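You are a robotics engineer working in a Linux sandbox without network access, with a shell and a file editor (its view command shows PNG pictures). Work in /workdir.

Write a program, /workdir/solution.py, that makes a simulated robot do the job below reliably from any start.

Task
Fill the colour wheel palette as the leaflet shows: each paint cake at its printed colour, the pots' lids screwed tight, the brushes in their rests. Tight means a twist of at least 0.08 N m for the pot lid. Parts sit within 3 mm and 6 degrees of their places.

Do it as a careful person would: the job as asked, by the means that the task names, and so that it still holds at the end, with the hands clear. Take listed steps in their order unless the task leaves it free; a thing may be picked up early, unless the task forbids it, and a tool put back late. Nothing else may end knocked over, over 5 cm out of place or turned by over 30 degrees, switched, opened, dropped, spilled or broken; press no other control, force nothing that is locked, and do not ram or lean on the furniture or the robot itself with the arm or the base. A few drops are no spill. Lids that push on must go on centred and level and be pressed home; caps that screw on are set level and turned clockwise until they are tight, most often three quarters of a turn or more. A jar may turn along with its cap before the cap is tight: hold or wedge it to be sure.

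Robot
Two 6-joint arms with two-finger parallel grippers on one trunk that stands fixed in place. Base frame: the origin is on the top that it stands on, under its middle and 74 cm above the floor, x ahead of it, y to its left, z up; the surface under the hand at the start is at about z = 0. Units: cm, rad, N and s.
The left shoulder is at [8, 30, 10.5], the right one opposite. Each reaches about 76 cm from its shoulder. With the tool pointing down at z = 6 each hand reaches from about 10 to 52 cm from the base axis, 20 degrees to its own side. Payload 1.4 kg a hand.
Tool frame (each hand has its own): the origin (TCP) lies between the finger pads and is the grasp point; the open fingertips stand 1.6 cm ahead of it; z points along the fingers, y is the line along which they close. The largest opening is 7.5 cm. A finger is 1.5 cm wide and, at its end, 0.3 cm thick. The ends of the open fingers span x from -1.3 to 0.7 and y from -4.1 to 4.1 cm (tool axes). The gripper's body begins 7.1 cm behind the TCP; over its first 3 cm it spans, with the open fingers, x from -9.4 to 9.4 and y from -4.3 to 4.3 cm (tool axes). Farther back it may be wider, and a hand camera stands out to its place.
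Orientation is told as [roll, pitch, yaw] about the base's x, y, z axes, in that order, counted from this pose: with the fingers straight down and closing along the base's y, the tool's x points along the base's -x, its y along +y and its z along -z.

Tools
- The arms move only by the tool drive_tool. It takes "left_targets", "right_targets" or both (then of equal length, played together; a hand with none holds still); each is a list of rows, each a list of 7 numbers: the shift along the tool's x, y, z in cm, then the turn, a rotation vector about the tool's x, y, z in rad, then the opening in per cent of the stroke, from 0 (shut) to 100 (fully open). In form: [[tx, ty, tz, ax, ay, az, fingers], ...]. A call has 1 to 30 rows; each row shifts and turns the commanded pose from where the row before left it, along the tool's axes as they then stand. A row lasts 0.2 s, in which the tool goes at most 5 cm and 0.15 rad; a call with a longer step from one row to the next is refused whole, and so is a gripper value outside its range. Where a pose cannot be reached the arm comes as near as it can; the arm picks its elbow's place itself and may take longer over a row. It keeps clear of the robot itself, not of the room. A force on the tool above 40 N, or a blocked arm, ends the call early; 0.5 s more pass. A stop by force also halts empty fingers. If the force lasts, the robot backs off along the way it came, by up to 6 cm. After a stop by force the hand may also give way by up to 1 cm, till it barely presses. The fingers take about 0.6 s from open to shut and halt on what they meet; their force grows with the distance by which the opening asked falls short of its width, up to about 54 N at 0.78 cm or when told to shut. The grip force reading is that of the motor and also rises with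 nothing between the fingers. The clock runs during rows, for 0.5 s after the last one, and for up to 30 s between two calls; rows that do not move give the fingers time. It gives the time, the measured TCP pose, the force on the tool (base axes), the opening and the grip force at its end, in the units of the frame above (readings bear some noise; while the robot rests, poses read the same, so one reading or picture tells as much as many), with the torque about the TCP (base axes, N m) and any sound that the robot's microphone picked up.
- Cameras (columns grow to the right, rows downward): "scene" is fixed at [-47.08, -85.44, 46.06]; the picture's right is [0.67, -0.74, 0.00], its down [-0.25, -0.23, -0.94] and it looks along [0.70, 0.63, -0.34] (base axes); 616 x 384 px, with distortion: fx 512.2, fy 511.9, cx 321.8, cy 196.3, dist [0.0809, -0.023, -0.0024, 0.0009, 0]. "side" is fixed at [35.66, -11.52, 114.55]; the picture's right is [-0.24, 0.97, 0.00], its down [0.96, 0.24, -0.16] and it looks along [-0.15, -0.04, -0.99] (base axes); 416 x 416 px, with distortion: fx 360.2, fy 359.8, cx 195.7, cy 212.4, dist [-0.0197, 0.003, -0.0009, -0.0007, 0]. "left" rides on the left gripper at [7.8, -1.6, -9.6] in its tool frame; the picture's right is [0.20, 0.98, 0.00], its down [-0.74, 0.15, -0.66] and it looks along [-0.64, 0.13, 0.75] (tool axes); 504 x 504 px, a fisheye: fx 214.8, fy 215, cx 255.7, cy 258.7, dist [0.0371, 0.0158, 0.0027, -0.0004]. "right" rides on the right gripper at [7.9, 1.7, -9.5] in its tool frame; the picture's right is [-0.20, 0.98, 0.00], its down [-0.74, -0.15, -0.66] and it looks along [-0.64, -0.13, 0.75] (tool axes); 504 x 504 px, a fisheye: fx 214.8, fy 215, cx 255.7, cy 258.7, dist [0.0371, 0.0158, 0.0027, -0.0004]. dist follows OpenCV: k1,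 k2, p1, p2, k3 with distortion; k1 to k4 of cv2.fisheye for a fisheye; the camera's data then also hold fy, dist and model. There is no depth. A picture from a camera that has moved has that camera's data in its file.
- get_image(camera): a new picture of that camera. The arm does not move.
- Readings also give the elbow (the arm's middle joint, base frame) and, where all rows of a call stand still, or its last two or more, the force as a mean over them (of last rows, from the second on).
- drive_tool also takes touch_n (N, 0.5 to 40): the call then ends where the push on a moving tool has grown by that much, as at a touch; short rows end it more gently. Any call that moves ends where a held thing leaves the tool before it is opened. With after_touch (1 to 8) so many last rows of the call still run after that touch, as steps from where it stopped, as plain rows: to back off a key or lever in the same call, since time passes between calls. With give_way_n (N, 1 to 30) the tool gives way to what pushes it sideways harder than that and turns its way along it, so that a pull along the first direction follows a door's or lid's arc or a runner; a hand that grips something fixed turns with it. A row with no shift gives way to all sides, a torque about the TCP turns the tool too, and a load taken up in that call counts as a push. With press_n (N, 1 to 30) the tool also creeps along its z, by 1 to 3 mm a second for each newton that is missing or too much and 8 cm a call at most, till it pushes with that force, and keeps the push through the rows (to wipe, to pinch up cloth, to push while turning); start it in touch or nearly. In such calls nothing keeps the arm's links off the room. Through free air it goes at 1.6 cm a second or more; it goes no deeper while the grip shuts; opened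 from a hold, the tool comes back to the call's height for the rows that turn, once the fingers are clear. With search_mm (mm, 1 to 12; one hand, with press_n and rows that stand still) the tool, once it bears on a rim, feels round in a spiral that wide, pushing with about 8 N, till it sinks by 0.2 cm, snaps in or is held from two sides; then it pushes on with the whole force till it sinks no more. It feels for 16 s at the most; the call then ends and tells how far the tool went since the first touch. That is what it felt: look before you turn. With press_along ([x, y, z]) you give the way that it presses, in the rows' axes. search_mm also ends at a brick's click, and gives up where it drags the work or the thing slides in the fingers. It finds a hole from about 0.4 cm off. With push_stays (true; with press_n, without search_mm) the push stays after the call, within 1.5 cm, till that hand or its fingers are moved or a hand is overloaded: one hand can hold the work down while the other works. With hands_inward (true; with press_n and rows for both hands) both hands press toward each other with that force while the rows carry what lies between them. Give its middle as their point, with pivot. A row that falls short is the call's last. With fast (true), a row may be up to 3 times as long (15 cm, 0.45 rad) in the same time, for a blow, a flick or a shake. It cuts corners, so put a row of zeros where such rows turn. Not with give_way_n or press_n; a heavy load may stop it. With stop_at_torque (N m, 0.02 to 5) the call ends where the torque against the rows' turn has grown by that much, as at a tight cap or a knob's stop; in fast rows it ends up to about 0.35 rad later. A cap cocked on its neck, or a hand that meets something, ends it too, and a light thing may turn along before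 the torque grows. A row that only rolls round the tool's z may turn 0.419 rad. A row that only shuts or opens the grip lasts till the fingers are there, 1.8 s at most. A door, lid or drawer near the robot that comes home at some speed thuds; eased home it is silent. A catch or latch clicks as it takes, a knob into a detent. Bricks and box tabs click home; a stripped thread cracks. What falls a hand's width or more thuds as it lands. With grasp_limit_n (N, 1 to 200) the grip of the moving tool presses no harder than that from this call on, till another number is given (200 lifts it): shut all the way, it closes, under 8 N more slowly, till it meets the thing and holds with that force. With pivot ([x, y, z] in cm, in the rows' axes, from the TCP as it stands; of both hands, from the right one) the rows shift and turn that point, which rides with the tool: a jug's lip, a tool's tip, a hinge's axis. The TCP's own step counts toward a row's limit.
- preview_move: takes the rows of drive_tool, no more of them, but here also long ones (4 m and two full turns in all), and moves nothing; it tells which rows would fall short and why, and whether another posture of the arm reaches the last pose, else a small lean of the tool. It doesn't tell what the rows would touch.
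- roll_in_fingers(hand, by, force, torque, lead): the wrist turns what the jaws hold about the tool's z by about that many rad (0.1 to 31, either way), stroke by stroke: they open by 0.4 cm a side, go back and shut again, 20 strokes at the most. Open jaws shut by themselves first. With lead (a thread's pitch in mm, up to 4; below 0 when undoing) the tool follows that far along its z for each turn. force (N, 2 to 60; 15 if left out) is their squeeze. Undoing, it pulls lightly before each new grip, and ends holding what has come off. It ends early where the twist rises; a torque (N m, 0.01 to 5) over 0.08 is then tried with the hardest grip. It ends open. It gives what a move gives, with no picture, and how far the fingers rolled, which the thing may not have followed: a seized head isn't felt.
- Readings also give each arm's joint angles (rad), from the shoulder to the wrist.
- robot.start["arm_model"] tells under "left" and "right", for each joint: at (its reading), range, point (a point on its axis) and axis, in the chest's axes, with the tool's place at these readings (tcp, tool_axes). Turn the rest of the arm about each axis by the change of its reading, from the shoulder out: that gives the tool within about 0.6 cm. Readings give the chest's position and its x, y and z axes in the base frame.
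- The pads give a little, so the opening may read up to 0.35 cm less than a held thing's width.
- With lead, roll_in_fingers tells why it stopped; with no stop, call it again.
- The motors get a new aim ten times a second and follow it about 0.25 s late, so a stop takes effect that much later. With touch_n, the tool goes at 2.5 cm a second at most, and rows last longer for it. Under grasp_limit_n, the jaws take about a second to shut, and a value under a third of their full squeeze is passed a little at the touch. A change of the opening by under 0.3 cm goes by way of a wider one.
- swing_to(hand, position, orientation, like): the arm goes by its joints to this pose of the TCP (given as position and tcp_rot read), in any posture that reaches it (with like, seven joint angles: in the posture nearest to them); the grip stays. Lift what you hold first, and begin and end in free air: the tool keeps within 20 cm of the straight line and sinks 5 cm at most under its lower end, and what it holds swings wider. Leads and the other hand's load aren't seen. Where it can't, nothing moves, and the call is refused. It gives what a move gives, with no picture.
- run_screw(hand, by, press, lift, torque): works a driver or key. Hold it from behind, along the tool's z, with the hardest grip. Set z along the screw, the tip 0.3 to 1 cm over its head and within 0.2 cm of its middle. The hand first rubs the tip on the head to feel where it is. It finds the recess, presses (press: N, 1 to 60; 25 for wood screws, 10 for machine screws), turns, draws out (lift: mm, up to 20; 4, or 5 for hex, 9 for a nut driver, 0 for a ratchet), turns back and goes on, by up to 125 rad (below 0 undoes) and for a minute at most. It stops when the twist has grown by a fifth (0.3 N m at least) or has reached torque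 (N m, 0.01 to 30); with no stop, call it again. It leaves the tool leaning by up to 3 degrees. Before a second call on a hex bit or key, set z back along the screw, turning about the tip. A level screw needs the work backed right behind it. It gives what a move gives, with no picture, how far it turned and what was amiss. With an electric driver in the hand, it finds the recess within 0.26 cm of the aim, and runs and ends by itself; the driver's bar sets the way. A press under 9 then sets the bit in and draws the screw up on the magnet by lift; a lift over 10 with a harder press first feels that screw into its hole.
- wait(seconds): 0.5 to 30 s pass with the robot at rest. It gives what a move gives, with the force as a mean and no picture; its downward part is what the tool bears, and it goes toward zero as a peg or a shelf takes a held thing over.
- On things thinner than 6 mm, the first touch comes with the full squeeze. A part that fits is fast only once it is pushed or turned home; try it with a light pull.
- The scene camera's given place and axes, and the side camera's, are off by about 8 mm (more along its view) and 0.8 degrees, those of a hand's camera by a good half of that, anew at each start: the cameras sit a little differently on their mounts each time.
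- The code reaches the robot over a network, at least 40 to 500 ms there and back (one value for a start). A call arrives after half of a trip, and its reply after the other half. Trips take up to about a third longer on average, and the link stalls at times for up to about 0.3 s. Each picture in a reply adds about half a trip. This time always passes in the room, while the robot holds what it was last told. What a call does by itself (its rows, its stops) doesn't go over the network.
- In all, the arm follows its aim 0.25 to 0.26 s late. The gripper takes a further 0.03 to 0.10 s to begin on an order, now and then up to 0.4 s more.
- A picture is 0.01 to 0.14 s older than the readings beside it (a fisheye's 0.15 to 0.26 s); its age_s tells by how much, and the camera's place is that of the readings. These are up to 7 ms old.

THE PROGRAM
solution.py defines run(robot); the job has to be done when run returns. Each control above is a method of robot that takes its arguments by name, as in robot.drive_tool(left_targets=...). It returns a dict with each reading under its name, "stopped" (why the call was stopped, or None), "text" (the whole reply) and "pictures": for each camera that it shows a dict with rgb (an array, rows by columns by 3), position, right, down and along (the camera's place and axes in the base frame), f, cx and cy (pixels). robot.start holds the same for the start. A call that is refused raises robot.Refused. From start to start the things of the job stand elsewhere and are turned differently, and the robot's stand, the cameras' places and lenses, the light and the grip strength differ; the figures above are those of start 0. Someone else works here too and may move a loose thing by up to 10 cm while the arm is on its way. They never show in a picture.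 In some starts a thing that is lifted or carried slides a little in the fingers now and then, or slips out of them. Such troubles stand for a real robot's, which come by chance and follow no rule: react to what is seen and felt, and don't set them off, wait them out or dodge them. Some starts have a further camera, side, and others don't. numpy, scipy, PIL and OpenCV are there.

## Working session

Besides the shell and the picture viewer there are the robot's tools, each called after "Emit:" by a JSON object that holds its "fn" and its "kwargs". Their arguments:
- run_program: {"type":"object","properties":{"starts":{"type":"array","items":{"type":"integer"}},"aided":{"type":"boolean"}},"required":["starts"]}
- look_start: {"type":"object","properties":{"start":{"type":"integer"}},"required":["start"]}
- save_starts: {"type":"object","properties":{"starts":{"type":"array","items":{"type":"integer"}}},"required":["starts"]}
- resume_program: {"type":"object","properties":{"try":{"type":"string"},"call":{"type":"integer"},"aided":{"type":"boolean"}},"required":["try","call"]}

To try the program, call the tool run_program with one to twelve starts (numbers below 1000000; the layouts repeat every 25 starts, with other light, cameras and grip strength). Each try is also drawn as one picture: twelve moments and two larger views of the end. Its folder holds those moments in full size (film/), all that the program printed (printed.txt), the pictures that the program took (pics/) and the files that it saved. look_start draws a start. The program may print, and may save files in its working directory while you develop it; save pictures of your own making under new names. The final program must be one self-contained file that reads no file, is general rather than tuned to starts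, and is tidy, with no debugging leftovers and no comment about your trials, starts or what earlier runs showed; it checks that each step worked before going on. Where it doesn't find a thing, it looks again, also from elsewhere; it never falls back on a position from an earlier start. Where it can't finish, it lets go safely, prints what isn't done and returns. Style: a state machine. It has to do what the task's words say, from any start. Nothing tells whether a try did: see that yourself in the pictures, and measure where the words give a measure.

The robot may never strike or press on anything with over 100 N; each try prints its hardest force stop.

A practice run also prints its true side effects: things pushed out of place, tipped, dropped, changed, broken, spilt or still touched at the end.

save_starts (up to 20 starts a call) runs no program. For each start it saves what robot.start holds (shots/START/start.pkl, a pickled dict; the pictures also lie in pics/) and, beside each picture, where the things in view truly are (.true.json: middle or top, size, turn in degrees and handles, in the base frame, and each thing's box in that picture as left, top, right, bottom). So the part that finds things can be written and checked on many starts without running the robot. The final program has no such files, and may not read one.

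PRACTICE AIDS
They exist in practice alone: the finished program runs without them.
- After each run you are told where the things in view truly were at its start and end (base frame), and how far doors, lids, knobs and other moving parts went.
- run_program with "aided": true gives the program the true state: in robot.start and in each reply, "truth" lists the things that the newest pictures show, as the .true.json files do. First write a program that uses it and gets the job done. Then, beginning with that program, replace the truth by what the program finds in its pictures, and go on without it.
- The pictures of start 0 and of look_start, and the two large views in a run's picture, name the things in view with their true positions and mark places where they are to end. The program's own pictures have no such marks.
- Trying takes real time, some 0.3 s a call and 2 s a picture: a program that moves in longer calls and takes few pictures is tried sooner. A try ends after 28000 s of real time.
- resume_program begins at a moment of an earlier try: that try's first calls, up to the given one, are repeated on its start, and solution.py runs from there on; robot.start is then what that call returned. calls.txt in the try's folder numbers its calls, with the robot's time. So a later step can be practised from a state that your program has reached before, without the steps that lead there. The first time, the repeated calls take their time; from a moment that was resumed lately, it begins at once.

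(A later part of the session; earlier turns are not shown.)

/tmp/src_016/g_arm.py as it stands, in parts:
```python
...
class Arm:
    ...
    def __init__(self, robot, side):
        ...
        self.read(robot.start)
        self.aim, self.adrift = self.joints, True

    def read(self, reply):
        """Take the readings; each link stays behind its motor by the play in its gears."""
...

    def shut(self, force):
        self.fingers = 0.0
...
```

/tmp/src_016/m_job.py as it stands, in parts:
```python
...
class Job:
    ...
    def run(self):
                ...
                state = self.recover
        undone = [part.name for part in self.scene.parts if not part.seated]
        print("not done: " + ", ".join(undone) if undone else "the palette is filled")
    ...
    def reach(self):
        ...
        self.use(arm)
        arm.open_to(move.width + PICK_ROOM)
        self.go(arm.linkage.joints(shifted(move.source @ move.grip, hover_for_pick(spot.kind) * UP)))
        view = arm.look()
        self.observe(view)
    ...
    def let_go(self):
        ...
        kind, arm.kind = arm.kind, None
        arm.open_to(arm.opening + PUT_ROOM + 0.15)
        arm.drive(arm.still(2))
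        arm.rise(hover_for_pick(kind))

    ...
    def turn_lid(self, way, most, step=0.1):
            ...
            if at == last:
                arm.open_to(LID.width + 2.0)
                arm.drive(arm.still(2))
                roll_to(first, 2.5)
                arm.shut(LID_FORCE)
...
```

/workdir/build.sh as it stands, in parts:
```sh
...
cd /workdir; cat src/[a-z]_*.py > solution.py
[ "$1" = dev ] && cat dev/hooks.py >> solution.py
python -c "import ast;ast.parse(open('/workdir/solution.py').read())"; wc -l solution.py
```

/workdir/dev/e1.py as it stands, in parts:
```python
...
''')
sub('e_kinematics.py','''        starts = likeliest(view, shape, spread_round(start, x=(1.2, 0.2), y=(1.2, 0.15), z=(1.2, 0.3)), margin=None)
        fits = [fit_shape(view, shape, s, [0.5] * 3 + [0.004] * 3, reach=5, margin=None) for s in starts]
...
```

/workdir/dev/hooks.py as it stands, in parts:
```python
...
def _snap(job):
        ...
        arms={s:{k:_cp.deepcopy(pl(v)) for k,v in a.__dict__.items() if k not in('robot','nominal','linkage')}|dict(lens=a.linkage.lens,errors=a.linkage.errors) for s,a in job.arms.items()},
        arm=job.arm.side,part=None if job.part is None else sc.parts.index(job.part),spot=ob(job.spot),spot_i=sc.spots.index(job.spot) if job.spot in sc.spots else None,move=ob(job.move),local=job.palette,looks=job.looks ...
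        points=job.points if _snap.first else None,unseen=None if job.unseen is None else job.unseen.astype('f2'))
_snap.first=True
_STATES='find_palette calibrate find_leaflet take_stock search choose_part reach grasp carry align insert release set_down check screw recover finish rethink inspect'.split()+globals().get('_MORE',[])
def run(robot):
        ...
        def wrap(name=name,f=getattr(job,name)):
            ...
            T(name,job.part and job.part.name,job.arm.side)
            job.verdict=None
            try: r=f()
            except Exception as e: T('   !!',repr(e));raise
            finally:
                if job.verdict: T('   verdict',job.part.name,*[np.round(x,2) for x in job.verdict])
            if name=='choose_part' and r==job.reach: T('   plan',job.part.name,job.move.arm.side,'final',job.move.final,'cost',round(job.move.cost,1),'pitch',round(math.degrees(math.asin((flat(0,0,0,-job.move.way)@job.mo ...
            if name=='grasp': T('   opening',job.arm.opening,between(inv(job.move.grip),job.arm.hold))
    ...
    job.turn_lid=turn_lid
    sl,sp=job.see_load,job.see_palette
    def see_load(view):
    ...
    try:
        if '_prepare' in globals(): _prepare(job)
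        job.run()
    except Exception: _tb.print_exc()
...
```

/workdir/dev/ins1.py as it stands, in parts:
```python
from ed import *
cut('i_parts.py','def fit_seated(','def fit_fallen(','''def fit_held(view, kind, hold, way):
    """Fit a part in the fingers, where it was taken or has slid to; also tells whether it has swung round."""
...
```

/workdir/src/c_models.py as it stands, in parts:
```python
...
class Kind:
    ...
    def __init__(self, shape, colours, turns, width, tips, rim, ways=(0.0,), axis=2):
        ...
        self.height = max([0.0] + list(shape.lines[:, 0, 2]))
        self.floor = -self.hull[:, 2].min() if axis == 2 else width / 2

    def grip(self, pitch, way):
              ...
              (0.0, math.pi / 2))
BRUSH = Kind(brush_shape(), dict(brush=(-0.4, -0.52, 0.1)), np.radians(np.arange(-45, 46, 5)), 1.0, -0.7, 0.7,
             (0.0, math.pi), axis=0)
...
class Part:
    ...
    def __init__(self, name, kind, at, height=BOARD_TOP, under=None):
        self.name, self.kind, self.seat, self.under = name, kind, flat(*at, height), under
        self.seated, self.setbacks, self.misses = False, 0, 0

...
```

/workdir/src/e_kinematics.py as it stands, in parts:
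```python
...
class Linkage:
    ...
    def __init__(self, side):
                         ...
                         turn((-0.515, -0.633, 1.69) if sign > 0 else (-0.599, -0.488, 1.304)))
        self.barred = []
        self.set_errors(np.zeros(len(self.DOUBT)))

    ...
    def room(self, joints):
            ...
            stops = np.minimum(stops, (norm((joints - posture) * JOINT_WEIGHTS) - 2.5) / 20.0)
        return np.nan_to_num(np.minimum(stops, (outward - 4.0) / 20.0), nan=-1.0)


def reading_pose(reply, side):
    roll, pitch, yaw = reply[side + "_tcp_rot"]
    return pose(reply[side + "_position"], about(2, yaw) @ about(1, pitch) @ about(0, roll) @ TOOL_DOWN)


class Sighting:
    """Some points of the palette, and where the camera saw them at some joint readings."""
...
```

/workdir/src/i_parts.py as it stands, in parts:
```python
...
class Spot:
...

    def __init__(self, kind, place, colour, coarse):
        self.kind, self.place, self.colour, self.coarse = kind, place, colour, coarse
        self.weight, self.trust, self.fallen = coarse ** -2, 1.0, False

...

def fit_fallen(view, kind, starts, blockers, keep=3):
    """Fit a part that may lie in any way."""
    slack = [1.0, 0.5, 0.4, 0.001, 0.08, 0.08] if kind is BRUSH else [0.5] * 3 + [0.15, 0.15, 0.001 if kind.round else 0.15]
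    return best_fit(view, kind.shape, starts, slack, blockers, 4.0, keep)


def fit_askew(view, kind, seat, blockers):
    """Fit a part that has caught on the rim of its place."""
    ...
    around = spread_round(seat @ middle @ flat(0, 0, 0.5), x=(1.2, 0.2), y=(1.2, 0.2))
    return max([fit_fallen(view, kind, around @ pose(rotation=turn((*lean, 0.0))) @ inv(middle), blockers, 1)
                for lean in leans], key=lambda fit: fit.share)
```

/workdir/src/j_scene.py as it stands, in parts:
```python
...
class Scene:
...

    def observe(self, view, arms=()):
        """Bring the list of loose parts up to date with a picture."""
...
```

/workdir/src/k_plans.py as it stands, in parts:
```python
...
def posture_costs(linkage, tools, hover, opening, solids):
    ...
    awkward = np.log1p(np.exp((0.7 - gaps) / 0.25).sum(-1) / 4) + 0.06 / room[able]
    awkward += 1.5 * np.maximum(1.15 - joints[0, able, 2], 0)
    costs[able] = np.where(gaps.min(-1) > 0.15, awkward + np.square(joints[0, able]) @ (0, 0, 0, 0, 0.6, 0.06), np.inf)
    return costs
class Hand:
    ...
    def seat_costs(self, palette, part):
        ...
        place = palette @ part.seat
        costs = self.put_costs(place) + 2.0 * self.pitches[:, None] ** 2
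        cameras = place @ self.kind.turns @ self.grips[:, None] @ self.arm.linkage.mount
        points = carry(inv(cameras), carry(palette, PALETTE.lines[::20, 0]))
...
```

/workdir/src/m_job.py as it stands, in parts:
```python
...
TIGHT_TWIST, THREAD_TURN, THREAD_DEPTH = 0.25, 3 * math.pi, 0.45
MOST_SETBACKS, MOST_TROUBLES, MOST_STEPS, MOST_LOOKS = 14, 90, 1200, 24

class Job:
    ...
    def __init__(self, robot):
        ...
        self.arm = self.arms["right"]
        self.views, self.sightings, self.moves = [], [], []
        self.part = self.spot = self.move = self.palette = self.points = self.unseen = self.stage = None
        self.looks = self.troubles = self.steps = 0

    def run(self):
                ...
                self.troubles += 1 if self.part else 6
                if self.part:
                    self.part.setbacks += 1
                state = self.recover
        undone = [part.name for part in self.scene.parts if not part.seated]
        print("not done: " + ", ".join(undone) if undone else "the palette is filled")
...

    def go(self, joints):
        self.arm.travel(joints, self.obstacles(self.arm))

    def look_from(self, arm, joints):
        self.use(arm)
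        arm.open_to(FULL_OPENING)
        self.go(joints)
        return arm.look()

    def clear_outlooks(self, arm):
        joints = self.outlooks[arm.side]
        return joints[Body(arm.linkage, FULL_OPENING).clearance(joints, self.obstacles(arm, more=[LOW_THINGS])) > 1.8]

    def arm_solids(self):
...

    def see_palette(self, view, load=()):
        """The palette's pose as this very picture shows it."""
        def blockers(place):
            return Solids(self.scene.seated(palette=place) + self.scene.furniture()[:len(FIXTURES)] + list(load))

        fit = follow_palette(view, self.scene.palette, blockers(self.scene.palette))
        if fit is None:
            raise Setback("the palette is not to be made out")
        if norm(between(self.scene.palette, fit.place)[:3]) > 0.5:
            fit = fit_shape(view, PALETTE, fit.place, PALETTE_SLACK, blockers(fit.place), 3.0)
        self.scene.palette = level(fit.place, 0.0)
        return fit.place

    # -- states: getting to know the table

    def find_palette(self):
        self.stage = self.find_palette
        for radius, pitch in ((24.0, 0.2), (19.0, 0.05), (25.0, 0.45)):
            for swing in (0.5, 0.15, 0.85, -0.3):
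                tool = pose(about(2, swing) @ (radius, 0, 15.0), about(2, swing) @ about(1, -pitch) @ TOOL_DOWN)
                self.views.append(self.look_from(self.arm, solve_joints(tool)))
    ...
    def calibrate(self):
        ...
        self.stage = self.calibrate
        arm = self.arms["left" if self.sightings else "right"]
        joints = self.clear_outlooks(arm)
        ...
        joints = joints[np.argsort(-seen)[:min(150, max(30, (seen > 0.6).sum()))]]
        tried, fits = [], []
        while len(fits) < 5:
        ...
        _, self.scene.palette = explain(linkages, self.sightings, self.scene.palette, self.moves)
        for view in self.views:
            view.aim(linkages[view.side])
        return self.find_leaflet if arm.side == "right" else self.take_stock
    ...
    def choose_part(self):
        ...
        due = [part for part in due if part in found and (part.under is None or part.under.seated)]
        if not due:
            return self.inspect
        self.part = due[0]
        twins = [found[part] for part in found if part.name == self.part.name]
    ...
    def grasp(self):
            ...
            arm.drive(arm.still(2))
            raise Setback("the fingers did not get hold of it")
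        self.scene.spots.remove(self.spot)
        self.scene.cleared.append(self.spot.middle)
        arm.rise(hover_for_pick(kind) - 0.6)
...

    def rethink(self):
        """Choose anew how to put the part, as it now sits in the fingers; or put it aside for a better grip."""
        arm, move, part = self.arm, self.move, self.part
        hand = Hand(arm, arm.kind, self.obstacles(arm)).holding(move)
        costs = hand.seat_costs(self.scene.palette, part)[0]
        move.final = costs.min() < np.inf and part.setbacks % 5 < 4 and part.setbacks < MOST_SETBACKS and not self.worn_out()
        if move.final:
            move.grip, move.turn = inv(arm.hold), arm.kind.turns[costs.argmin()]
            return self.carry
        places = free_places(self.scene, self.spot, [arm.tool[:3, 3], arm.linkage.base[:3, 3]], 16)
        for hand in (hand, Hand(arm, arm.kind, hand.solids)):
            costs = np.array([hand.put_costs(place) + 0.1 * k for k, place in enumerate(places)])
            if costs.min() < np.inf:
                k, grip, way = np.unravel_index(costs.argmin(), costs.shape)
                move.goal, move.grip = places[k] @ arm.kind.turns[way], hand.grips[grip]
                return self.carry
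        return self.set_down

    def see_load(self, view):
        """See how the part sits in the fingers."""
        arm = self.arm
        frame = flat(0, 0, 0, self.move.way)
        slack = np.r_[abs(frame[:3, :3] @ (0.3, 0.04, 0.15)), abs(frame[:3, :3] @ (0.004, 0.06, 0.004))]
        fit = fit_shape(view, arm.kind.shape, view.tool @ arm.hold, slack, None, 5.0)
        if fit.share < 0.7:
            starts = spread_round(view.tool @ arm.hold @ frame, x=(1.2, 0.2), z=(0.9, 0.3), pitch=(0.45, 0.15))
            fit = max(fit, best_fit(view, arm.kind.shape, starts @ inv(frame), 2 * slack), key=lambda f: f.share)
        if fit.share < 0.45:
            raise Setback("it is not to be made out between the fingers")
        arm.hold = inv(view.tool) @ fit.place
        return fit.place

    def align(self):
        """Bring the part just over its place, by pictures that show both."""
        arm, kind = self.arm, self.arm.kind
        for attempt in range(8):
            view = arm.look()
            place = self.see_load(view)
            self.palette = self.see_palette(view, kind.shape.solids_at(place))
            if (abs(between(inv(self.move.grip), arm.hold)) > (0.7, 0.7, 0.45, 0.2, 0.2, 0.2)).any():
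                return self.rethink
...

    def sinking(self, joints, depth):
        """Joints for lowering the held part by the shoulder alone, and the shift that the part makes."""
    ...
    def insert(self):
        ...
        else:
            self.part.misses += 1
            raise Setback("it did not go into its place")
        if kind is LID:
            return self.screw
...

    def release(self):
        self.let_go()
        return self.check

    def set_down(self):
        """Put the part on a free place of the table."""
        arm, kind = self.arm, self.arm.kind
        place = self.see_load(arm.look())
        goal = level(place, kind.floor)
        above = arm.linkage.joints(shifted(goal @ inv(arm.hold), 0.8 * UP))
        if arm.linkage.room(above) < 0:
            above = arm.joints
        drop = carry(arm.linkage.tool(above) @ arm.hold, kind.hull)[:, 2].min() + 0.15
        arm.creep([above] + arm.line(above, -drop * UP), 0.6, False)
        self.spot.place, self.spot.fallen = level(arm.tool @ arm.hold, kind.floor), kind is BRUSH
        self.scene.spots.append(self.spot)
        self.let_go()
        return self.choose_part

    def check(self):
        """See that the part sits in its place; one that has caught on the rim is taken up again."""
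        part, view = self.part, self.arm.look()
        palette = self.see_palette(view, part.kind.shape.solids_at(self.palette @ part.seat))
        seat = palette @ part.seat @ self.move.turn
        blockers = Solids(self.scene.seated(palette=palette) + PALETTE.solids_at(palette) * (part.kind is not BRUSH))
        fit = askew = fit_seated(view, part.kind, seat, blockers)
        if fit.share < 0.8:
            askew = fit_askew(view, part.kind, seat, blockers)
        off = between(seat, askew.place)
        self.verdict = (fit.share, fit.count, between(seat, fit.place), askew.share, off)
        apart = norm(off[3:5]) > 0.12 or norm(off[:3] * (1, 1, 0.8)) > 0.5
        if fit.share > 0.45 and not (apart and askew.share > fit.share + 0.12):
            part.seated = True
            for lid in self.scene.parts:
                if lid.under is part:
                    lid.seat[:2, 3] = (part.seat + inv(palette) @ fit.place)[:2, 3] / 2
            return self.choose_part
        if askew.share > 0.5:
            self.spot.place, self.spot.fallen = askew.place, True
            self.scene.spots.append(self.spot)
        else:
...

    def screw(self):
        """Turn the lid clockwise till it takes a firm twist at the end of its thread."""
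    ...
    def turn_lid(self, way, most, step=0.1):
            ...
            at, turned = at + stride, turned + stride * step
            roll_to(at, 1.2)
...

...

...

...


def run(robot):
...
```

```bash
cd /workdir/dev && cp -r ../src /tmp/src_pre17 && cat > e2.py <<'E'
from ed import *
J='m_job.py'
sub(J,'''MOST_SETBACKS, MOST_TROUBLES''','''FEELERS = (0.0, 0.15, -0.15, 0.3, -0.3)
MOST_SETBACKS, MOST_TROUBLES''')
sub(J,'''        self.views, self.sightings, self.moves = [], [], []
        self.part = self.spot = self.move = self.palette = self.points = self.unseen = self.stage = None
        self.looks = self.troubles = self.steps = 0
''','''        self.views, self.sightings, self.moves, self.witnesses = [], [], [], []
        self.part = self.spot = self.move = self.posture = self.taken = None
        self.palette = self.points = self.unseen = self.stage = None
        self.looks = self.troubles = self.steps = self.misses = self.mishaps = self.inspections = 0
        self.palette_lost = False
''')
sub(J,'''                if self.part:
                    self.part.setbacks += 1
                state = self.recover
''','''                self.mishaps += 1
                if self.part:
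                    self.part.setbacks += 1
                state = self.recover
''')
sub(J,'''    def go(self, joints):
        self.arm.travel(joints, self.obstacles(self.arm))

    def look_from(self, arm, joints):
        self.use(arm)
        arm.open_to(FULL_OPENING)
''','''    def go(self, joints):
        self.posture = joints
        self.arm.travel(joints, self.obstacles(self.arm))

    def look_from(self, arm, joints):
        self.use(arm)
        if arm.kind is None:
            arm.open_to(FULL_OPENING)
''')
sub(J,'''        return joints[Body(arm.linkage, FULL_OPENING).clearance(joints, self.obstacles(arm, more=[LOW_THINGS])) > 1.8]
''','''        gaps = Body(arm.linkage, FULL_OPENING).clearance(joints, self.obstacles(arm, more=[LOW_THINGS]))
        return joints[(gaps > 1.8) & (arm.linkage.dislike(joints) < 0.5)]

    def look_at(self, points, before=()):
        """Take a sharp picture of some points, from another side than the pictures before; the palette may show too."""
        choices = []
        for arm in self.arms.values() if self.arm.kind is None else [self.arm]:
            joints = self.clear_outlooks(arm)
            marks = carry(self.scene.palette, PALETTE.lines[::30, 0])
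            sharp, marked = [np.interp(sharpness(arm.linkage, joints, some), (0.06, limit), (1.0, 0.0)).mean(1)
                             for some, limit in ((points, 0.18), (marks, 0.3))]
            rays = unit((arm.linkage.tool(joints) @ arm.linkage.mount)[:, :3, 3] - points.mean(0))
            apart = np.min([np.ones(len(rays))] + [norm(rays - unit(eye - points.mean(0))) for eye in before], 0)
            gains = sharp * apart * (0.3 + np.minimum(marked, 0.4)) / (6 + abs(joints - arm.joints).max(1))
            choices.append((gains.max() * (1.0 if arm is self.arm else 0.5), arm, joints[gains.argmax()]))
        return self.look_from(*max(choices, key=lambda choice: choice[0])[1:])
''')
cut(J,'    def see_palette(self','    # -- states: getting','''    def see_palette(self, view, load=()):
        """The palette's pose as this very picture shows it, or None."""
        def blockers(place):
            return Solids(self.scene.seated(palette=place) + FIXTURES + list(load))

        fit = follow_palette(view, self.scene.palette, blockers(self.scene.palette))
        if fit is None:
            return None
        if norm(between(self.scene.palette, fit.place)[:3]) > 0.5:
            fit = fit_shape(view, PALETTE, fit.place, PALETTE_SLACK, blockers(fit.place), 3.0)
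        self.scene.palette = level(fit.place, 0.0)
        return fit.place

    def witness(self, view, load=()):
        """Keep a picture of the palette, seen in the palette's own frame."""
        place = self.see_palette(view, load)
        if place is not None:
            self.witnesses.append(view.moved(inv(place)))

''')
cut(J,'        tried, fits = [], []','        for view in self.views:\n            view.aim','''        linkages, tried, good = {side: arm.linkage for side, arm in self.arms.items()}, [], []
        while len(good) < 5:
            if len(tried) > 14:
                raise Setback("the %s camera does not make out the palette" % arm.side)
            apart = norm((joints[:, None] - np.array(tried or [arm.joints])) * (1, 1, 1, 1, 1, 0.4)).min(1)
            tried.append(joints[np.argmax(apart * bool(tried) - 0.25 * abs(joints - arm.joints).max(1))])
            self.views.append(self.look_from(arm, tried[-1]))
            fit = follow_palette(self.views[-1], self.scene.palette)
            if fit is not None:
                good.append(self.views[-1])
                self.sightings.append(Sighting(self.views[-1], fit.place))
                _, self.scene.palette = calibrate(linkages, self.sightings, self.scene.palette, self.moves)
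        for view in good:
            view.aim(arm.linkage)
        arm.linkage.lens = find_lens(good, arm.linkage.lens)
        arm.calibrated = True
        _, self.scene.palette = explain(linkages, self.sightings, self.scene.palette, self.moves)
''')
sub(J,'''self.arms["left" if self.sightings else "right"]''','''self.arms["left" if self.arms["right"].calibrated else "right"]''')
sub('g_arm.py','''        self.aim, self.adrift = self.joints, True

    def read''','''        self.aim, self.adrift, self.calibrated = self.joints, True, False

    def read''')
sub('e_kinematics.py','''        self.barred = []
''','''        self.barred, self.shunned = [], []
''')
sub('e_kinematics.py','''def reading_pose(reply, side):
    roll, pitch, yaw = reply[side + "_tcp_rot"]
    return pose(reply[side + "_position"], about(2, yaw) @ about(1, pitch) @ about(0, roll) @ TOOL_DOWN)


''','')
sub('e_kinematics.py','''/ 20.0), nan=-1.0)
''','''/ 20.0), nan=-1.0)

    def dislike(self, joints):
        """How near the joints are to postures in which something went wrong."""
        return sum((np.exp(-(norm((joints - posture) * JOINT_WEIGHTS) / 6.0) ** 2) for posture in self.shunned),
                   np.zeros(joints.shape[:-1]))
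''')
sub('k_plans.py','''    awkward += 1.5 * np.maximum(1.15 - joints[0, able, 2], 0)
''','''    awkward += 1.5 * np.maximum(1.15 - joints[0, able, 2], 0) + 1.5 * linkage.dislike(joints[1, able])
''')
sub('k_plans.py','''        costs = self.put_costs(place) + 2.0 * self.pitches[:, None] ** 2
''','''        costs = self.put_costs(place) + 3.0 * (self.pitches[:, None] + 0.05) ** 2
''')
sub(J,'''        self.scene.spots.remove(self.spot)
        self.scene.cleared.append''','''        self.taken, self.misses, self.mishaps = arm.hold, 0, 0
        self.scene.spots.remove(self.spot)
        self.scene.cleared.append''')
sub(J,'''            raise Setback("the fingers did not get hold of it")''','''            raise Setback("the fingers did not get hold of it")''')
cut(J,'    def rethink(self):','    def sinking(','''    def rethink(self):
        """Choose anew how to put the part, as it now sits in the fingers; or put it aside for a better grip."""
        arm, move, part = self.arm, self.move, self.part
        hand = Hand(arm, arm.kind, self.obstacles(arm)).holding(move)
        costs = hand.seat_costs(self.scene.palette, part)[0]
        move.final = costs.min() < np.inf and self.mishaps < 3 and self.misses < len(FEELERS) and not self.worn_out()
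        if move.final:
            move.grip, move.turn = inv(arm.hold), arm.kind.turns[costs.argmin()]
            return self.carry
        places = free_places(self.scene, self.spot, [arm.tool[:3, 3], arm.linkage.base[:3, 3]], 16)
        for hand in (hand, Hand(arm, arm.kind, hand.solids)) * (self.mishaps < 7):
            costs = np.array([hand.put_costs(place) + 0.1 * k for k, place in enumerate(places)])
            if costs.min() < np.inf:
                k, grip, way = np.unravel_index(costs.argmin(), costs.shape)
                move.goal, move.grip = places[k] @ arm.kind.turns[way], hand.grips[grip]
                return self.carry
        move.goal = level(arm.tool @ arm.hold, arm.kind.floor)
        return self.set_down

    def see_load(self, view):
        """See how the part sits in the fingers; tells whether it is made out there."""
        fit, swung = fit_held(view, self.arm.kind, self.taken, self.move.way)
        if fit.share > 0.45:
            self.arm.hold = inv(view.tool) @ fit.place
            if swung or norm(between(self.taken, self.arm.hold)[:3]) > 0.6:
                self.taken = self.arm.hold
        return fit.share > 0.45

    def align(self):
        """Bring the part just over its place, by pictures that show both.

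        After a miss it feels for the place along the line of sight, which a picture tells worst.
        """
        arm, kind = self.arm, self.arm.kind
        for attempt in range(8):
            view = arm.look()
            if not self.see_load(view):
                self.mishaps += 1
                raise Setback("it is not to be made out between the fingers")
            place = view.tool @ arm.hold
            self.palette = self.see_palette(view, kind.shape.solids_at(place))
            if self.palette is None:
                self.palette_lost = True
                raise Setback("the palette is not to be made out")
            if (abs(between(inv(self.move.grip), arm.hold)) > (0.9, 0.9, 0.55, 0.2, 0.2, 0.2)).any():
                return self.rethink
            aside = unit((view.eye - place[:3, 3]) * (1, 1, 0)) * FEELERS[self.misses]
            over = shifted(self.palette @ self.part.seat @ self.move.turn, (kind.rim + 0.3) * UP + aside)
            joints = arm.linkage.joints(over @ inv(arm.hold))
            if arm.linkage.room(joints) < 0.02:
                raise Setback("its place is out of reach")
            over = shifted(over, -self.sinking(joints, 0.33)[1] * (1, 1, 0))
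            off = between(over, place)
            if norm(off[:2]) > 2.0:
                return self.rethink
            miss = norm(off[:2]) + 0.6 * abs(off[5]) * kind.twist
            if miss < 0.085 + 0.01 * attempt and abs(off[2]) < 0.24 and norm(off[3:5]) < 0.05 + 0.004 * attempt:
                return self.insert
            if abs(off[2]) > 0.4 or norm(off[3:]) > 0.06:
                arm.creep([joints])
            arm.settle(over, arm.hold, 0.06, kind.twist)
        raise Setback("it does not come to rest over its place")

''')
sub(J,'''            self.part.misses += 1
            raise Setback("it did not go into its place")
''','''            self.misses += 1
            if self.misses == len(FEELERS):
                raise Setback("it does not go into its place")
            arm.rise(1.0)
            return self.align
''')
sub('c_models.py','''self.seated, self.setbacks, self.misses = False, 0, 0''','''self.seated, self.setbacks = False, 0''')
cut(J,'    def release(self):','    def screw(self):','''    def release(self):
        self.let_go()
        self.part.seated, self.witnesses = True, []
        return self.check

    def set_down(self):
        """Put the part on a free place of the table."""
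        arm, kind, goal = self.arm, self.arm.kind, self.move.goal
        self.see_load(arm.look())
        above = arm.linkage.joints(shifted(goal @ inv(arm.hold), 0.8 * UP))
        if arm.linkage.room(above) < 0 or self.mishaps > 4:
            above = arm.joints
        hull = carry(arm.linkage.tool(above) @ arm.hold, kind.hull)
        drop = self.scene.fall(hull[None])[0] + 0.15
        if self.mishaps < 9:
            arm.creep([above] + arm.line(above, -drop * UP), 0.6, False)
        self.spot.place, self.spot.fallen = level(arm.tool @ arm.hold, kind.floor), kind is BRUSH
        self.scene.spots.append(self.spot)
        self.let_go()
        return self.choose_part

    def examine(self, part):
        """Fit a part in its place to the pictures of the palette; in doubt, also as it would lie askew."""
        seat = part.seat[:3, 3] + part.kind.height * UP
        views = [view for view in self.witnesses if view.shows(seat) and grain(view.eye, seat) < 0.16]
        blockers = Solids(self.scene.seated(part, np.eye(4)) + PALETTE.solids * (part.kind is not BRUSH))
        if not views:
            return Fit(part.seat), None, 0
        fit = fit_seated(views, part.kind, part.seat, blockers)
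        if fit.merit > 0.53 or len(views) < 2:
            return fit, None, len(views)
        askew = fit_askew(views, part.kind, part.seat, blockers)
        off = between(part.seat, askew.place)
        apart = norm(off[3:5]) > 0.1 or norm(off[:3]) > 0.45
        return fit, askew if apart and askew.merit > max(fit.merit + 0.1, 0.4) else None, len(views)

    def unseat(self, part, askew):
        """Note that a part does not sit in its place; one that has caught on the rim is to be taken up again."""
        part.seated = False
        if askew is None:
            self.miss_near(carry(self.scene.palette, part.seat[:3, 3]))
        else:
            self.scene.spots.append(Spot(part.kind, self.scene.palette @ askew.place,
                                         np.array(part.kind.colours[part.name]), 0.05, True))

    def check(self):
        """See that the part sits in its place; in doubt, look from other sides too."""
        part, eyes = self.part, []
        for _ in range(4):
            seat = self.scene.palette @ part.seat
            view = self.look_at(carry(seat, part.kind.hull[::5]), eyes) if eyes else self.arm.look()
            eyes.append(view.eye)
            self.witness(view, part.kind.shape.solids_at(seat))
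            fit, askew, count = self.examine(part)
            if fit.merit > 0.53 or count >= 2 and (askew is not None or fit.share > 0.55):
                break
        if askew is not None or count >= 2 and fit.share < 0.4:
            self.unseat(part, askew)
            raise Setback("it does not sit in its place")
        for lid in self.scene.parts:
            if lid.under is part:
                lid.seat[:2, 3] = (part.seat + fit.place)[:2, 3] / 2
        for arm in self.arms.values():
            arm.linkage.shunned = []
        return self.choose_part

''')
sub('i_parts.py','''    def __init__(self, kind, place, colour, coarse):''','''    def __init__(self, kind, place, colour, coarse, fallen=False):''')
sub('i_parts.py','''coarse ** -2, 1.0, False''','''coarse ** -2, 1.0, fallen''')
sub('i_parts.py','''def fit_fallen(view, kind,''','''def fit_fallen(views, kind,''')
sub('i_parts.py','''    return best_fit(view, kind.shape, starts, slack, blockers, 4.0, keep)''','''    return best_fit(views, kind.shape, starts, slack, blockers, 4.0, keep)''')
sub('i_parts.py','''def fit_askew(view, kind''','''def fit_askew(views, kind''')
sub('i_parts.py','''    return max([fit_fallen(view, kind, around @ pose(rotation=turn((*lean, 0.0))) @ inv(middle), blockers, 1)
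                for lean in leans], key=lambda fit: fit.share)''','''    return best_of(fit_fallen(views, kind, around @ pose(rotation=turn((*lean, 0.0))) @ inv(middle), blockers, 1)
                   for lean in leans)''')
sub(J,'''            roll_to(at, 1.2)
            if way < 0 and arm.twist >= TIGHT_TWIST:
                break
''','''            before = arm.twist
            roll_to(at, 1.2)
            if way < 0 and (arm.twist >= 1.6 * TIGHT_TWIST or min(before, arm.twist) >= TIGHT_TWIST):
                break
''')
cut(J,'    def recover(self):','def run(robot)','''    def recover(self):
        """Back off from a trouble, and see what is left in the fingers."""
        arm = self.arm
        if self.posture is not None and np.isfinite(self.posture).all():
            arm.linkage.shunned.append(self.posture)
        self.posture = None
        arm.rise(1.0 if arm.holds() else 2.0)
        if arm.kind is not None and not arm.holds():
            self.miss_near(arm.tool[:3, 3])
            arm.kind = None
        if self.palette_lost:
            return self.regain_palette
        if arm.holds():
            return self.rethink
        return self.finish if self.worn_out() else self.stage

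    def regain_palette(self):
        """Look for the palette from farther off."""
        self.palette_lost, eyes = False, []
        for _ in range(4):
            view = self.look_at(carry(self.scene.palette @ flat(*WHEEL), outline(9.0, 9.0, 9.0, 4.0)[0]), eyes)
            eyes.append(view.eye)
            if self.see_palette(view) is not None:
                break
        return self.stage if self.arm.kind is None else self.rethink

    def inspect(self):
        """Look over the whole palette once more, each part from two sides."""
        self.inspections, self.witnesses = self.inspections + 1, []
        arm, parts = self.arm, [part for part in self.scene.parts if part.seated]
        tops = carry(self.scene.palette, [part.seat[:3, 3] + part.kind.height * UP for part in parts])
        wanted, joints = np.ones(len(parts)), self.clear_outlooks(arm)
        seen = np.interp(sharpness(arm.linkage, joints, tops), (0.08, 0.15), (1.0, 0.0))
        for _ in range(4):
            best = np.argmax(seen @ wanted - 0.3 * abs(joints - arm.joints).max(1))
            wanted *= 1 - 0.6 * seen[best]
            self.witness(self.look_from(arm, joints[best]))
            seen[norm((joints - joints[best]) * JOINT_WEIGHTS) < 16] = 0.0
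        for part in parts:
            if part.kind is not LID and not any(lid.seated and lid.under is part for lid in parts):
                fit, askew, count = self.examine(part)
                if askew is not None or count >= 2 and fit.share < 0.35 and fit.count + 10 > 30 * fit.share:
                    print("%s: it is no longer in its place" % part.name)
                    self.unseat(part, askew)
        return self.finish if self.inspections > 2 or all(part.seated for part in parts) else self.choose_part

    def finish(self):
        self.part, self.stage = None, self.finish
        self.arm.open_to(FULL_OPENING)
        self.go(self.parking(self.arm))
        return None


''')
sub(J,'''        if not due:
            return self.inspect
''','''        if not due:
            return self.inspect if self.inspections < 3 and self.scene.seated() else self.finish
''')
sub(J,'''self.inspections > 2 or all(part.seated for part in parts)''','''all(part.seated for part in parts)''')
sub('j_scene.py','''    def observe(self, view''','''    def fall(self, hulls, without=None):
        """How far each cloud of points may sink till it meets the table or a thing on it."""
        x, y, z = np.moveaxis(hulls, -1, 0)
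        ground = np.zeros(x.shape)
        solids = Solids(PALETTE.solids_at(self.palette) + self.things(without))
        for k, (frame, half) in enumerate(zip(solids.frames, solids.half)):
            over = solids.gap_to(k, np.stack([x, y, np.full(x.shape, frame[2, 3])], -1)) < 0
            ground[over] = np.maximum(ground[over], frame[2, 3] + abs(frame[2, :3]) @ half)
        return (z - ground).min(-1)

    def observe(self, view''')
E
python e2.py && cat >> lib.py <<'E'
def reading_pose(reply, side):
    roll, pitch, yaw = reply[side + "_tcp_rot"]
    return pose(reply[side + "_position"], about(2, yaw) @ about(1, pitch) @ about(0, roll) @ TOOL_DOWN)
E
cd .. && ./build.sh
```

```text
2186 solution.py
```

```bash
cd /workdir/dev && grep -B3 "left the tool" ../runs/016_start10[37]/trace.txt | cut -c22-120; cat > e3.py <<'E'
from ed import *
J='m_job.py'
sub(J,'''fit.share < 0.35 and fit.count + 10 > 30 * fit.share''','''fit.share < min(0.35, fit.count / 20)''')
sub(J,'''        places = free_places(self.scene, self.spot, [arm.tool[:3, 3], arm.linkage.base[:3, 3]], 16)
''','''        places = free_places(self.scene, self.spot, [arm.tool[:3, 3], arm.linkage.base[:3, 3]], 16)
        if arm.kind is BRUSH and not self.spot.fallen and self.mishaps < 5:
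            places = [self.spot.place]
''')
sub(J,'''            if costs.min() < np.inf:
                k, grip''','''            if np.isfinite(costs).any():
                k, grip''')
sub(J,'''        move.goal = level(arm.tool @ arm.hold, arm.kind.floor)
''','''        place = arm.tool @ arm.hold
        move.goal = shifted(place, -self.scene.fall(carry(place, arm.kind.hull)) * UP)
''')
cut(J,'        hull = carry(arm.linkage.tool(above)','        self.scene.spots.append(self.spot)\n        self.let_go()','''        lowest = carry(np.array([arm.linkage.tool(above) @ arm.hold, goal]), kind.hull)[..., 2].min(1)
        if self.mishaps < 9:
            arm.creep([above] + arm.line(above, (lowest[1] - lowest[0] - 0.15) * UP), 0.6, False)
        self.spot.place = pose([*(arm.tool @ arm.hold)[:2, 3], goal[2, 3]], goal[:3, :3])
        self.spot.fallen = abs(goal[2, 3] - kind.usual) > 0.3 or kind is not BRUSH and tilt_of(goal) > 0.2
''')
sub('c_models.py','''        self.floor = -self.hull[:, 2].min() if axis == 2 else width / 2
''','''        self.floor, self.usual = (0.0, 0.0) if axis == 2 else (width / 2, STAND_HEIGHT)
''')
sub('c_models.py','1.0, -0.7, 0.7,','1.0, -0.5, 0.7,')
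sub(J,'''        arm.open_to(arm.opening + PUT_ROOM + 0.15)
        arm.drive(arm.still(2))
''','''        arm.spread(arm.opening + PUT_ROOM + 0.15)
''')
sub(J,'''            arm.open_to(move.width + PICK_ROOM)
            arm.drive(arm.still(2))
''','''            arm.spread(move.width + PICK_ROOM)
''')
sub(J,'''                arm.open_to(LID.width + 2.0)
                arm.drive(arm.still(2))
''','''                arm.spread(LID.width + 2.0)
''')
sub('g_arm.py','''    def shut(self, force):''','''    def spread(self, opening):
        """Open the fingers where the hand stands."""
        self.open_to(opening)
        for _ in range(3):
            try:
                return self.drive(self.still(2))
            except Setback:
                continue

    def shut(self, force):''')
sub(J,'''        self.arm.open_to(FULL_OPENING)
        self.go(self.parking(self.arm))
        return None''','''        self.go(self.parking(self.arm))
        return None''')
sub(J,'''        undone = [part.name''','''        if self.arm.kind is not None:
            self.let_go()
        undone = [part.name''')
s=open('hooks.py').read()
a=s.index('    sl,sp=job.see_load');b=s.index('    try:\n        if \'_prepare')
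s=s[:a]+'''    sl,sp,ex=job.see_load,job.see_palette,job.examine
    def see_load(view):
        h=job.taken;r=sl(view);T('   load',r,between(h,job.arm.hold));return r
    def see_palette(view,*a):
        p=job.scene.palette;r=sp(view,*a);T('   palette',None if r is None else between(p,r),'' if job.arm.kind is None or r is None else between(r@job.part.seat@job.move.turn,view.tool@job.arm.hold));return r
    def examine(part):
        r=ex(part);T('   verdict',part.name,'%.2f %.2f'%(r[0].share,r[0].merit),r[2],r[1] and ('%.2f'%r[1].merit,between(part.seat,r[1].place)));return r
    job.see_load,job.see_palette,job.examine=see_load,see_palette,examine
'''+s[b:]
s=s.replace("            job.verdict=None\n","").replace('''            finally:
                if job.verdict: T('   verdict',job.part.name,*[np.round(x,2) for x in job.verdict])
''','').replace("rethink inspect'","rethink inspect regain_palette'").replace("local=job.palette,","local=job.palette,taken=job.taken,misses=job.misses,")
open('hooks.py','w').write(s)
E
python e3.py; cat > drops.py <<'E'


def _prepare(job):
    "dev only: let parts fall on the way, and take pictures of them"
    import os
    tr=[t for t in job.robot.start.get('truth',[]) if 'palette' in t['name']]
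    if not tr or not any(norm(np.subtract(tr[0]['centre'][:2],c))<.3 for c in _DROP): return
    rng=np.random.default_rng(int(tr[0]['centre'][0]*10));carry0=job.carry;odd=rng.integers(2)
    def dropping():
        arm,part=job.arm,job.part;k=job.scene.parts.index(part)
        if not job.move.final or (k%2==odd and part.kind is CAKE) or part is job.scene.parts[16] or part is job.scene.parts[17]: 
            if part is not job.scene.parts[17] or odd: return carry0()
        drive=arm.drive
        def dr(rows,**kw):
            del arm.drive;n=int(len(rows)*rng.uniform(.3,.85));arm.open_to(arm.width+1.2);arm.kind=None
            arm.drive([r if i<n else r[:6]+[arm.fingers] for i,r in enumerate(rows)][:n+4])
        arm.drive=dr;kind=arm.kind
        try: carry0()
        except Setback: pass
        arm.kind=None;arm.aim,arm.adrift=arm.joints,True;arm.rise(2.0);at=arm.tool[:3,3]*(1,1,0)+UP;eyes=[];part.setbacks=99
        job.robot.log.append(('state',dict(name='dropped',n=job.robot.n,snap=_snap(job)),None));_T('dropped',part.name,at)
        for _ in range(3):
            v=job.look_at(at+outline(7,7,7,3.)[0],eyes);eyes.append(v.eye)
        t=[t for n,kw,r in job.robot.log[-30:] if n=='get_image' for t in r.get('truth',[]) if t['name'].startswith(dict(dish='mixing',pot='water').get(part.name,part.name))]
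        if t and kind is not POT:
            _T('   lies',t[-1]['centre'],t[-1]['tilt']);job.scene.spots.append(Spot(kind,flat(*t[-1]['centre'])@flat(0,0,-.6),np.array([5.,5,5]),.05,True))
        return job.choose_part
    job.carry=dropping
E
python - <<'E'
import geo
for i in (13,15,17,22):
    print(i,[t['centre'][:2] for t in geo.truth(i) if 'palette' in t['name']])
E
grep -l palette ../shots/13/pics/*.true.json | head -3; python mock.py 0 11
```

```text
trace.txt-790 1273    settle [ 0.161 -0.159  0.252] -> [-0.057 -0.056  0.181  0.012 -0.003  0.038] 
trace.txt-792 1277    opening 4.44 [-0.14   0.     0.173  0.    -0.     0.   ]
trace.txt-792 1277 carry pot right
trace.txt:794 1278    !! Setback('the right arm fell short: stopped in row 1 (right hand): the held

trace.txt-594 929 reach white right
trace.txt-597 931 grasp white right
trace.txt-599 936    settle [ 0.205 -0.114 -0.035] -> [-0.018 -0.005  0.003  0.008 -0.004  0.045] 1
trace.txt:600 938    !! Setback('the right arm fell short: stopped in row 1 (right hand): the held 
13 [[34.0, -18.0]]
15 [[28.5, -23.0]]
17 [[27.7, -25.6]]
22 [[32.7, -19.4]]
../shots/13/pics/000_left.true.json
../shots/13/pics/000_right.true.json
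../shots/13/pics/000_scene.true.json
0 cpu 35 sim 941 calls 422 pics 154 the palette is filled | 
11 cpu 40 sim 919 calls 439 pics 164 blue: it does not come to rest over its place | blue: it does not come to rest over its place | blue: it does not come to rest over its place | not done: lid | 
```

```bash
cd /workdir && ls && wc -l src/* && cat build.sh && cat dev/drops.py && cat dev/hooks.py
```

```text
build.sh
dev
pics
runs
shots
solution.py
src
start0
v
   101 src/a_head.py
   162 src/b_shapes.py
   166 src/c_models.py
   203 src/d_vision.py
   142 src/e_kinematics.py
   161 src/f_paths.py
   210 src/g_arm.py
   103 src/h_finding.py
   173 src/i_parts.py
    82 src/j_scene.py
   123 src/k_plans.py
   570 src/m_job.py
  2196 total
#!/bin/sh
cd /workdir; cat src/[a-z]_*.py > solution.py
[ "$1" = dev ] && cat dev/hooks.py >> solution.py
python -c "import ast;ast.parse(open('/workdir/solution.py').read())"; wc -l solution.py


def _prepare(job):
    "dev only: let parts fall on the way, and take pictures of them"
    import os
    tr=[t for t in job.robot.start.get('truth',[]) if 'palette' in t['name']]
    if not tr or not any(norm(np.subtract(tr[0]['centre'][:2],c))<.3 for c in _DROP): return
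    rng=np.random.default_rng(int(tr[0]['centre'][0]*10));carry0=job.carry;odd=rng.integers(2)
    def dropping():
        arm,part=job.arm,job.part;k=job.scene.parts.index(part)
        if not job.move.final or (k%2==odd and part.kind is CAKE) or part is job.scene.parts[16] or part is job.scene.parts[17]: 
            if part is not job.scene.parts[17] or odd: return carry0()
        drive=arm.drive
        def dr(rows,**kw):
            del arm.drive;n=int(len(rows)*rng.uniform(.3,.85));arm.open_to(arm.width+1.2);arm.kind=None
            arm.drive([r if i<n else r[:6]+[arm.fingers] for i,r in enumerate(rows)][:n+4])
        arm.drive=dr;kind=arm.kind
        try: carry0()
        except Setback: pass
        arm.kind=None;arm.aim,arm.adrift=arm.joints,True;arm.rise(2.0);at=arm.tool[:3,3]*(1,1,0)+UP;eyes=[];part.setbacks=99
        job.robot.log.append(('state',dict(name='dropped',n=job.robot.n,snap=_snap(job)),None));_T('dropped',part.name,at)
        for _ in range(3):
            v=job.look_at(at+outline(7,7,7,3.)[0],eyes);eyes.append(v.eye)
        t=[t for n,kw,r in job.robot.log[-30:] if n=='get_image' for t in r.get('truth',[]) if t['name'].startswith(dict(dish='mixing',pot='water').get(part.name,part.name))]
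        if t and kind is not POT:
            _T('   lies',t[-1]['centre'],t[-1]['tilt']);job.scene.spots.append(Spot(kind,flat(*t[-1]['centre'])@flat(0,0,-.6),np.array([5.,5,5]),.05,True))
        return job.choose_part
    job.carry=dropping


import pickle as _pk, time as _tm, traceback as _tb, copy as _cp
class Logged:
    def __init__(s,r): s._r=r; s.log=[]; s.start=r.start; s.Refused=r.Refused; s.n=0; s.t=0; s.log.append(('start',{},s._cl(r.start)))
    def _cl(s,r): return {k:(v if k!='pictures' else {c:{a:b for a,b in p.items() if a!='rgb'} for c,p in v.items()}) for k,v in r.items()}
    def __getattr__(s,n):
        f=getattr(s._r,n)
        def g(**kw):
            t=_tm.time(); r=f(**kw); s.n+=1; s.t=r.get('time_s',s.t); s.log.append((n,kw,s._cl(r)|{'real':_tm.time()-t,'at':t,'n':s.n})); return r
        return g
def _snap(job):
    def pl(x):
        if isinstance(x,Kind): return ('kind',[k for k in 'CAKE DISH SPONGE BRUSH POT LID'.split() if globals()[k] is x][0])
        if isinstance(x,Arm): return ('arm',x.side)
        return x
    ob=lambda o:None if o is None else {k:(_cp.deepcopy(pl(v)) if k!='under' else None) for k,v in o.__dict__.items()}
    sc=job.scene
    return dict(palette=sc.palette,leaflet=sc.leaflet,stand=sc.stand,cleared=list(sc.cleared),parts=[ob(p) for p in sc.parts],spots=[ob(s) for s in sc.spots],
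        arms={s:{k:_cp.deepcopy(pl(v)) for k,v in a.__dict__.items() if k not in('robot','nominal','linkage')}|dict(lens=a.linkage.lens,errors=a.linkage.errors) for s,a in job.arms.items()},
        arm=job.arm.side,part=None if job.part is None else sc.parts.index(job.part),spot=ob(job.spot),spot_i=sc.spots.index(job.spot) if job.spot in sc.spots else None,move=ob(job.move),local=job.palette,taken=job.taken,misses=job.misses,looks=job.looks,
        points=job.points if _snap.first else None,unseen=None if job.unseen is None else job.unseen.astype('f2'))
_snap.first=True
_STATES='find_palette calibrate find_leaflet take_stock search choose_part reach grasp carry align insert release set_down check screw recover finish rethink inspect regain_palette'.split()+globals().get('_MORE',[])
def run(robot):
    robot=Logged(robot);job=Job(robot);t=_tm.time();tr=open('trace.txt','w')
    def T(*a): print(robot.n,round(robot.t),*a,file=tr,flush=True)
    globals()['_T']=T
    np.set_printoptions(precision=3,suppress=True,linewidth=200)
    for name in _STATES:
        def wrap(name=name,f=getattr(job,name)):
            robot.log.append(('state',dict(name=name,n=robot.n,snap=_snap(job)),None));_snap.first=job.points is None
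            T(name,job.part and job.part.name,job.arm.side)
            try: r=f()
            except Exception as e: T('   !!',repr(e));raise
            if name=='choose_part' and r==job.reach: T('   plan',job.part.name,job.move.arm.side,'final',job.move.final,'cost',round(job.move.cost,1),'pitch',round(math.degrees(math.asin((flat(0,0,0,-job.move.way)@job.move.grip)[0,2]))),job.spot.middle)
            if name=='grasp': T('   opening',job.arm.opening,between(inv(job.move.grip),job.arm.hold))
            return r
        setattr(job,name,wrap)
    look=Arm.look
    def lk(arm):
        v=look(arm);robot.log.append(('view',dict(side=arm.side,joints=arm.joints,opening=arm.opening,hold=_cp.deepcopy(arm.hold) if arm.kind else None,n=robot.n),None));return v
    Arm.look=lk
    drive=Arm.drive
    def dr(arm,rows,**k):
        q0=arm.joints
        try: return drive(arm,rows,**k)
        finally: robot.log.append(('note',dict(side=arm.side,q0=q0,q=arm.joints,aim=arm.aim,sense=arm.sense,leads=arm.leads.copy(),n=robot.n),None))
    Arm.drive=dr
    settle=Arm.settle
    def st(arm,goal,point,*a,**k):
        b=between(goal,arm.tool@point);n=robot.n;settle(arm,goal,point,*a,**k);T('   settle',b[:3],'->',between(goal,arm.tool@point),robot.n-n)
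    Arm.settle=st
    tl=job.turn_lid
    def turn_lid(*a):
        r=tl(*a);T('   turned',round(r,1),job.arm.twist);return r
    job.turn_lid=turn_lid
    sl,sp,ex=job.see_load,job.see_palette,job.examine
    def see_load(view):
        h=job.taken;r=sl(view);T('   load',r,between(h,job.arm.hold));return r
    def see_palette(view,*a):
        p=job.scene.palette;r=sp(view,*a);T('   palette',None if r is None else between(p,r),'' if job.arm.kind is None or r is None else between(r@job.part.seat@job.move.turn,view.tool@job.arm.hold));return r
    def examine(part):
        r=ex(part);T('   verdict',part.name,'%.2f %.2f'%(r[0].share,r[0].merit),r[2],r[1] and ('%.2f'%r[1].merit,between(part.seat,r[1].place)));return r
    job.see_load,job.see_palette,job.examine=see_load,see_palette,examine
    try:
        if '_prepare' in globals(): _prepare(job)
        job.run()
    except Exception: _tb.print_exc()
    finally:
        _pk.dump(robot.log,open('log.pkl','wb'))
        print('real',round(_tm.time()-t),'cpu',round(_tm.process_time()),'calls',robot.n,'pics',sum(n=='get_image' for n,_,_ in robot.log))
```

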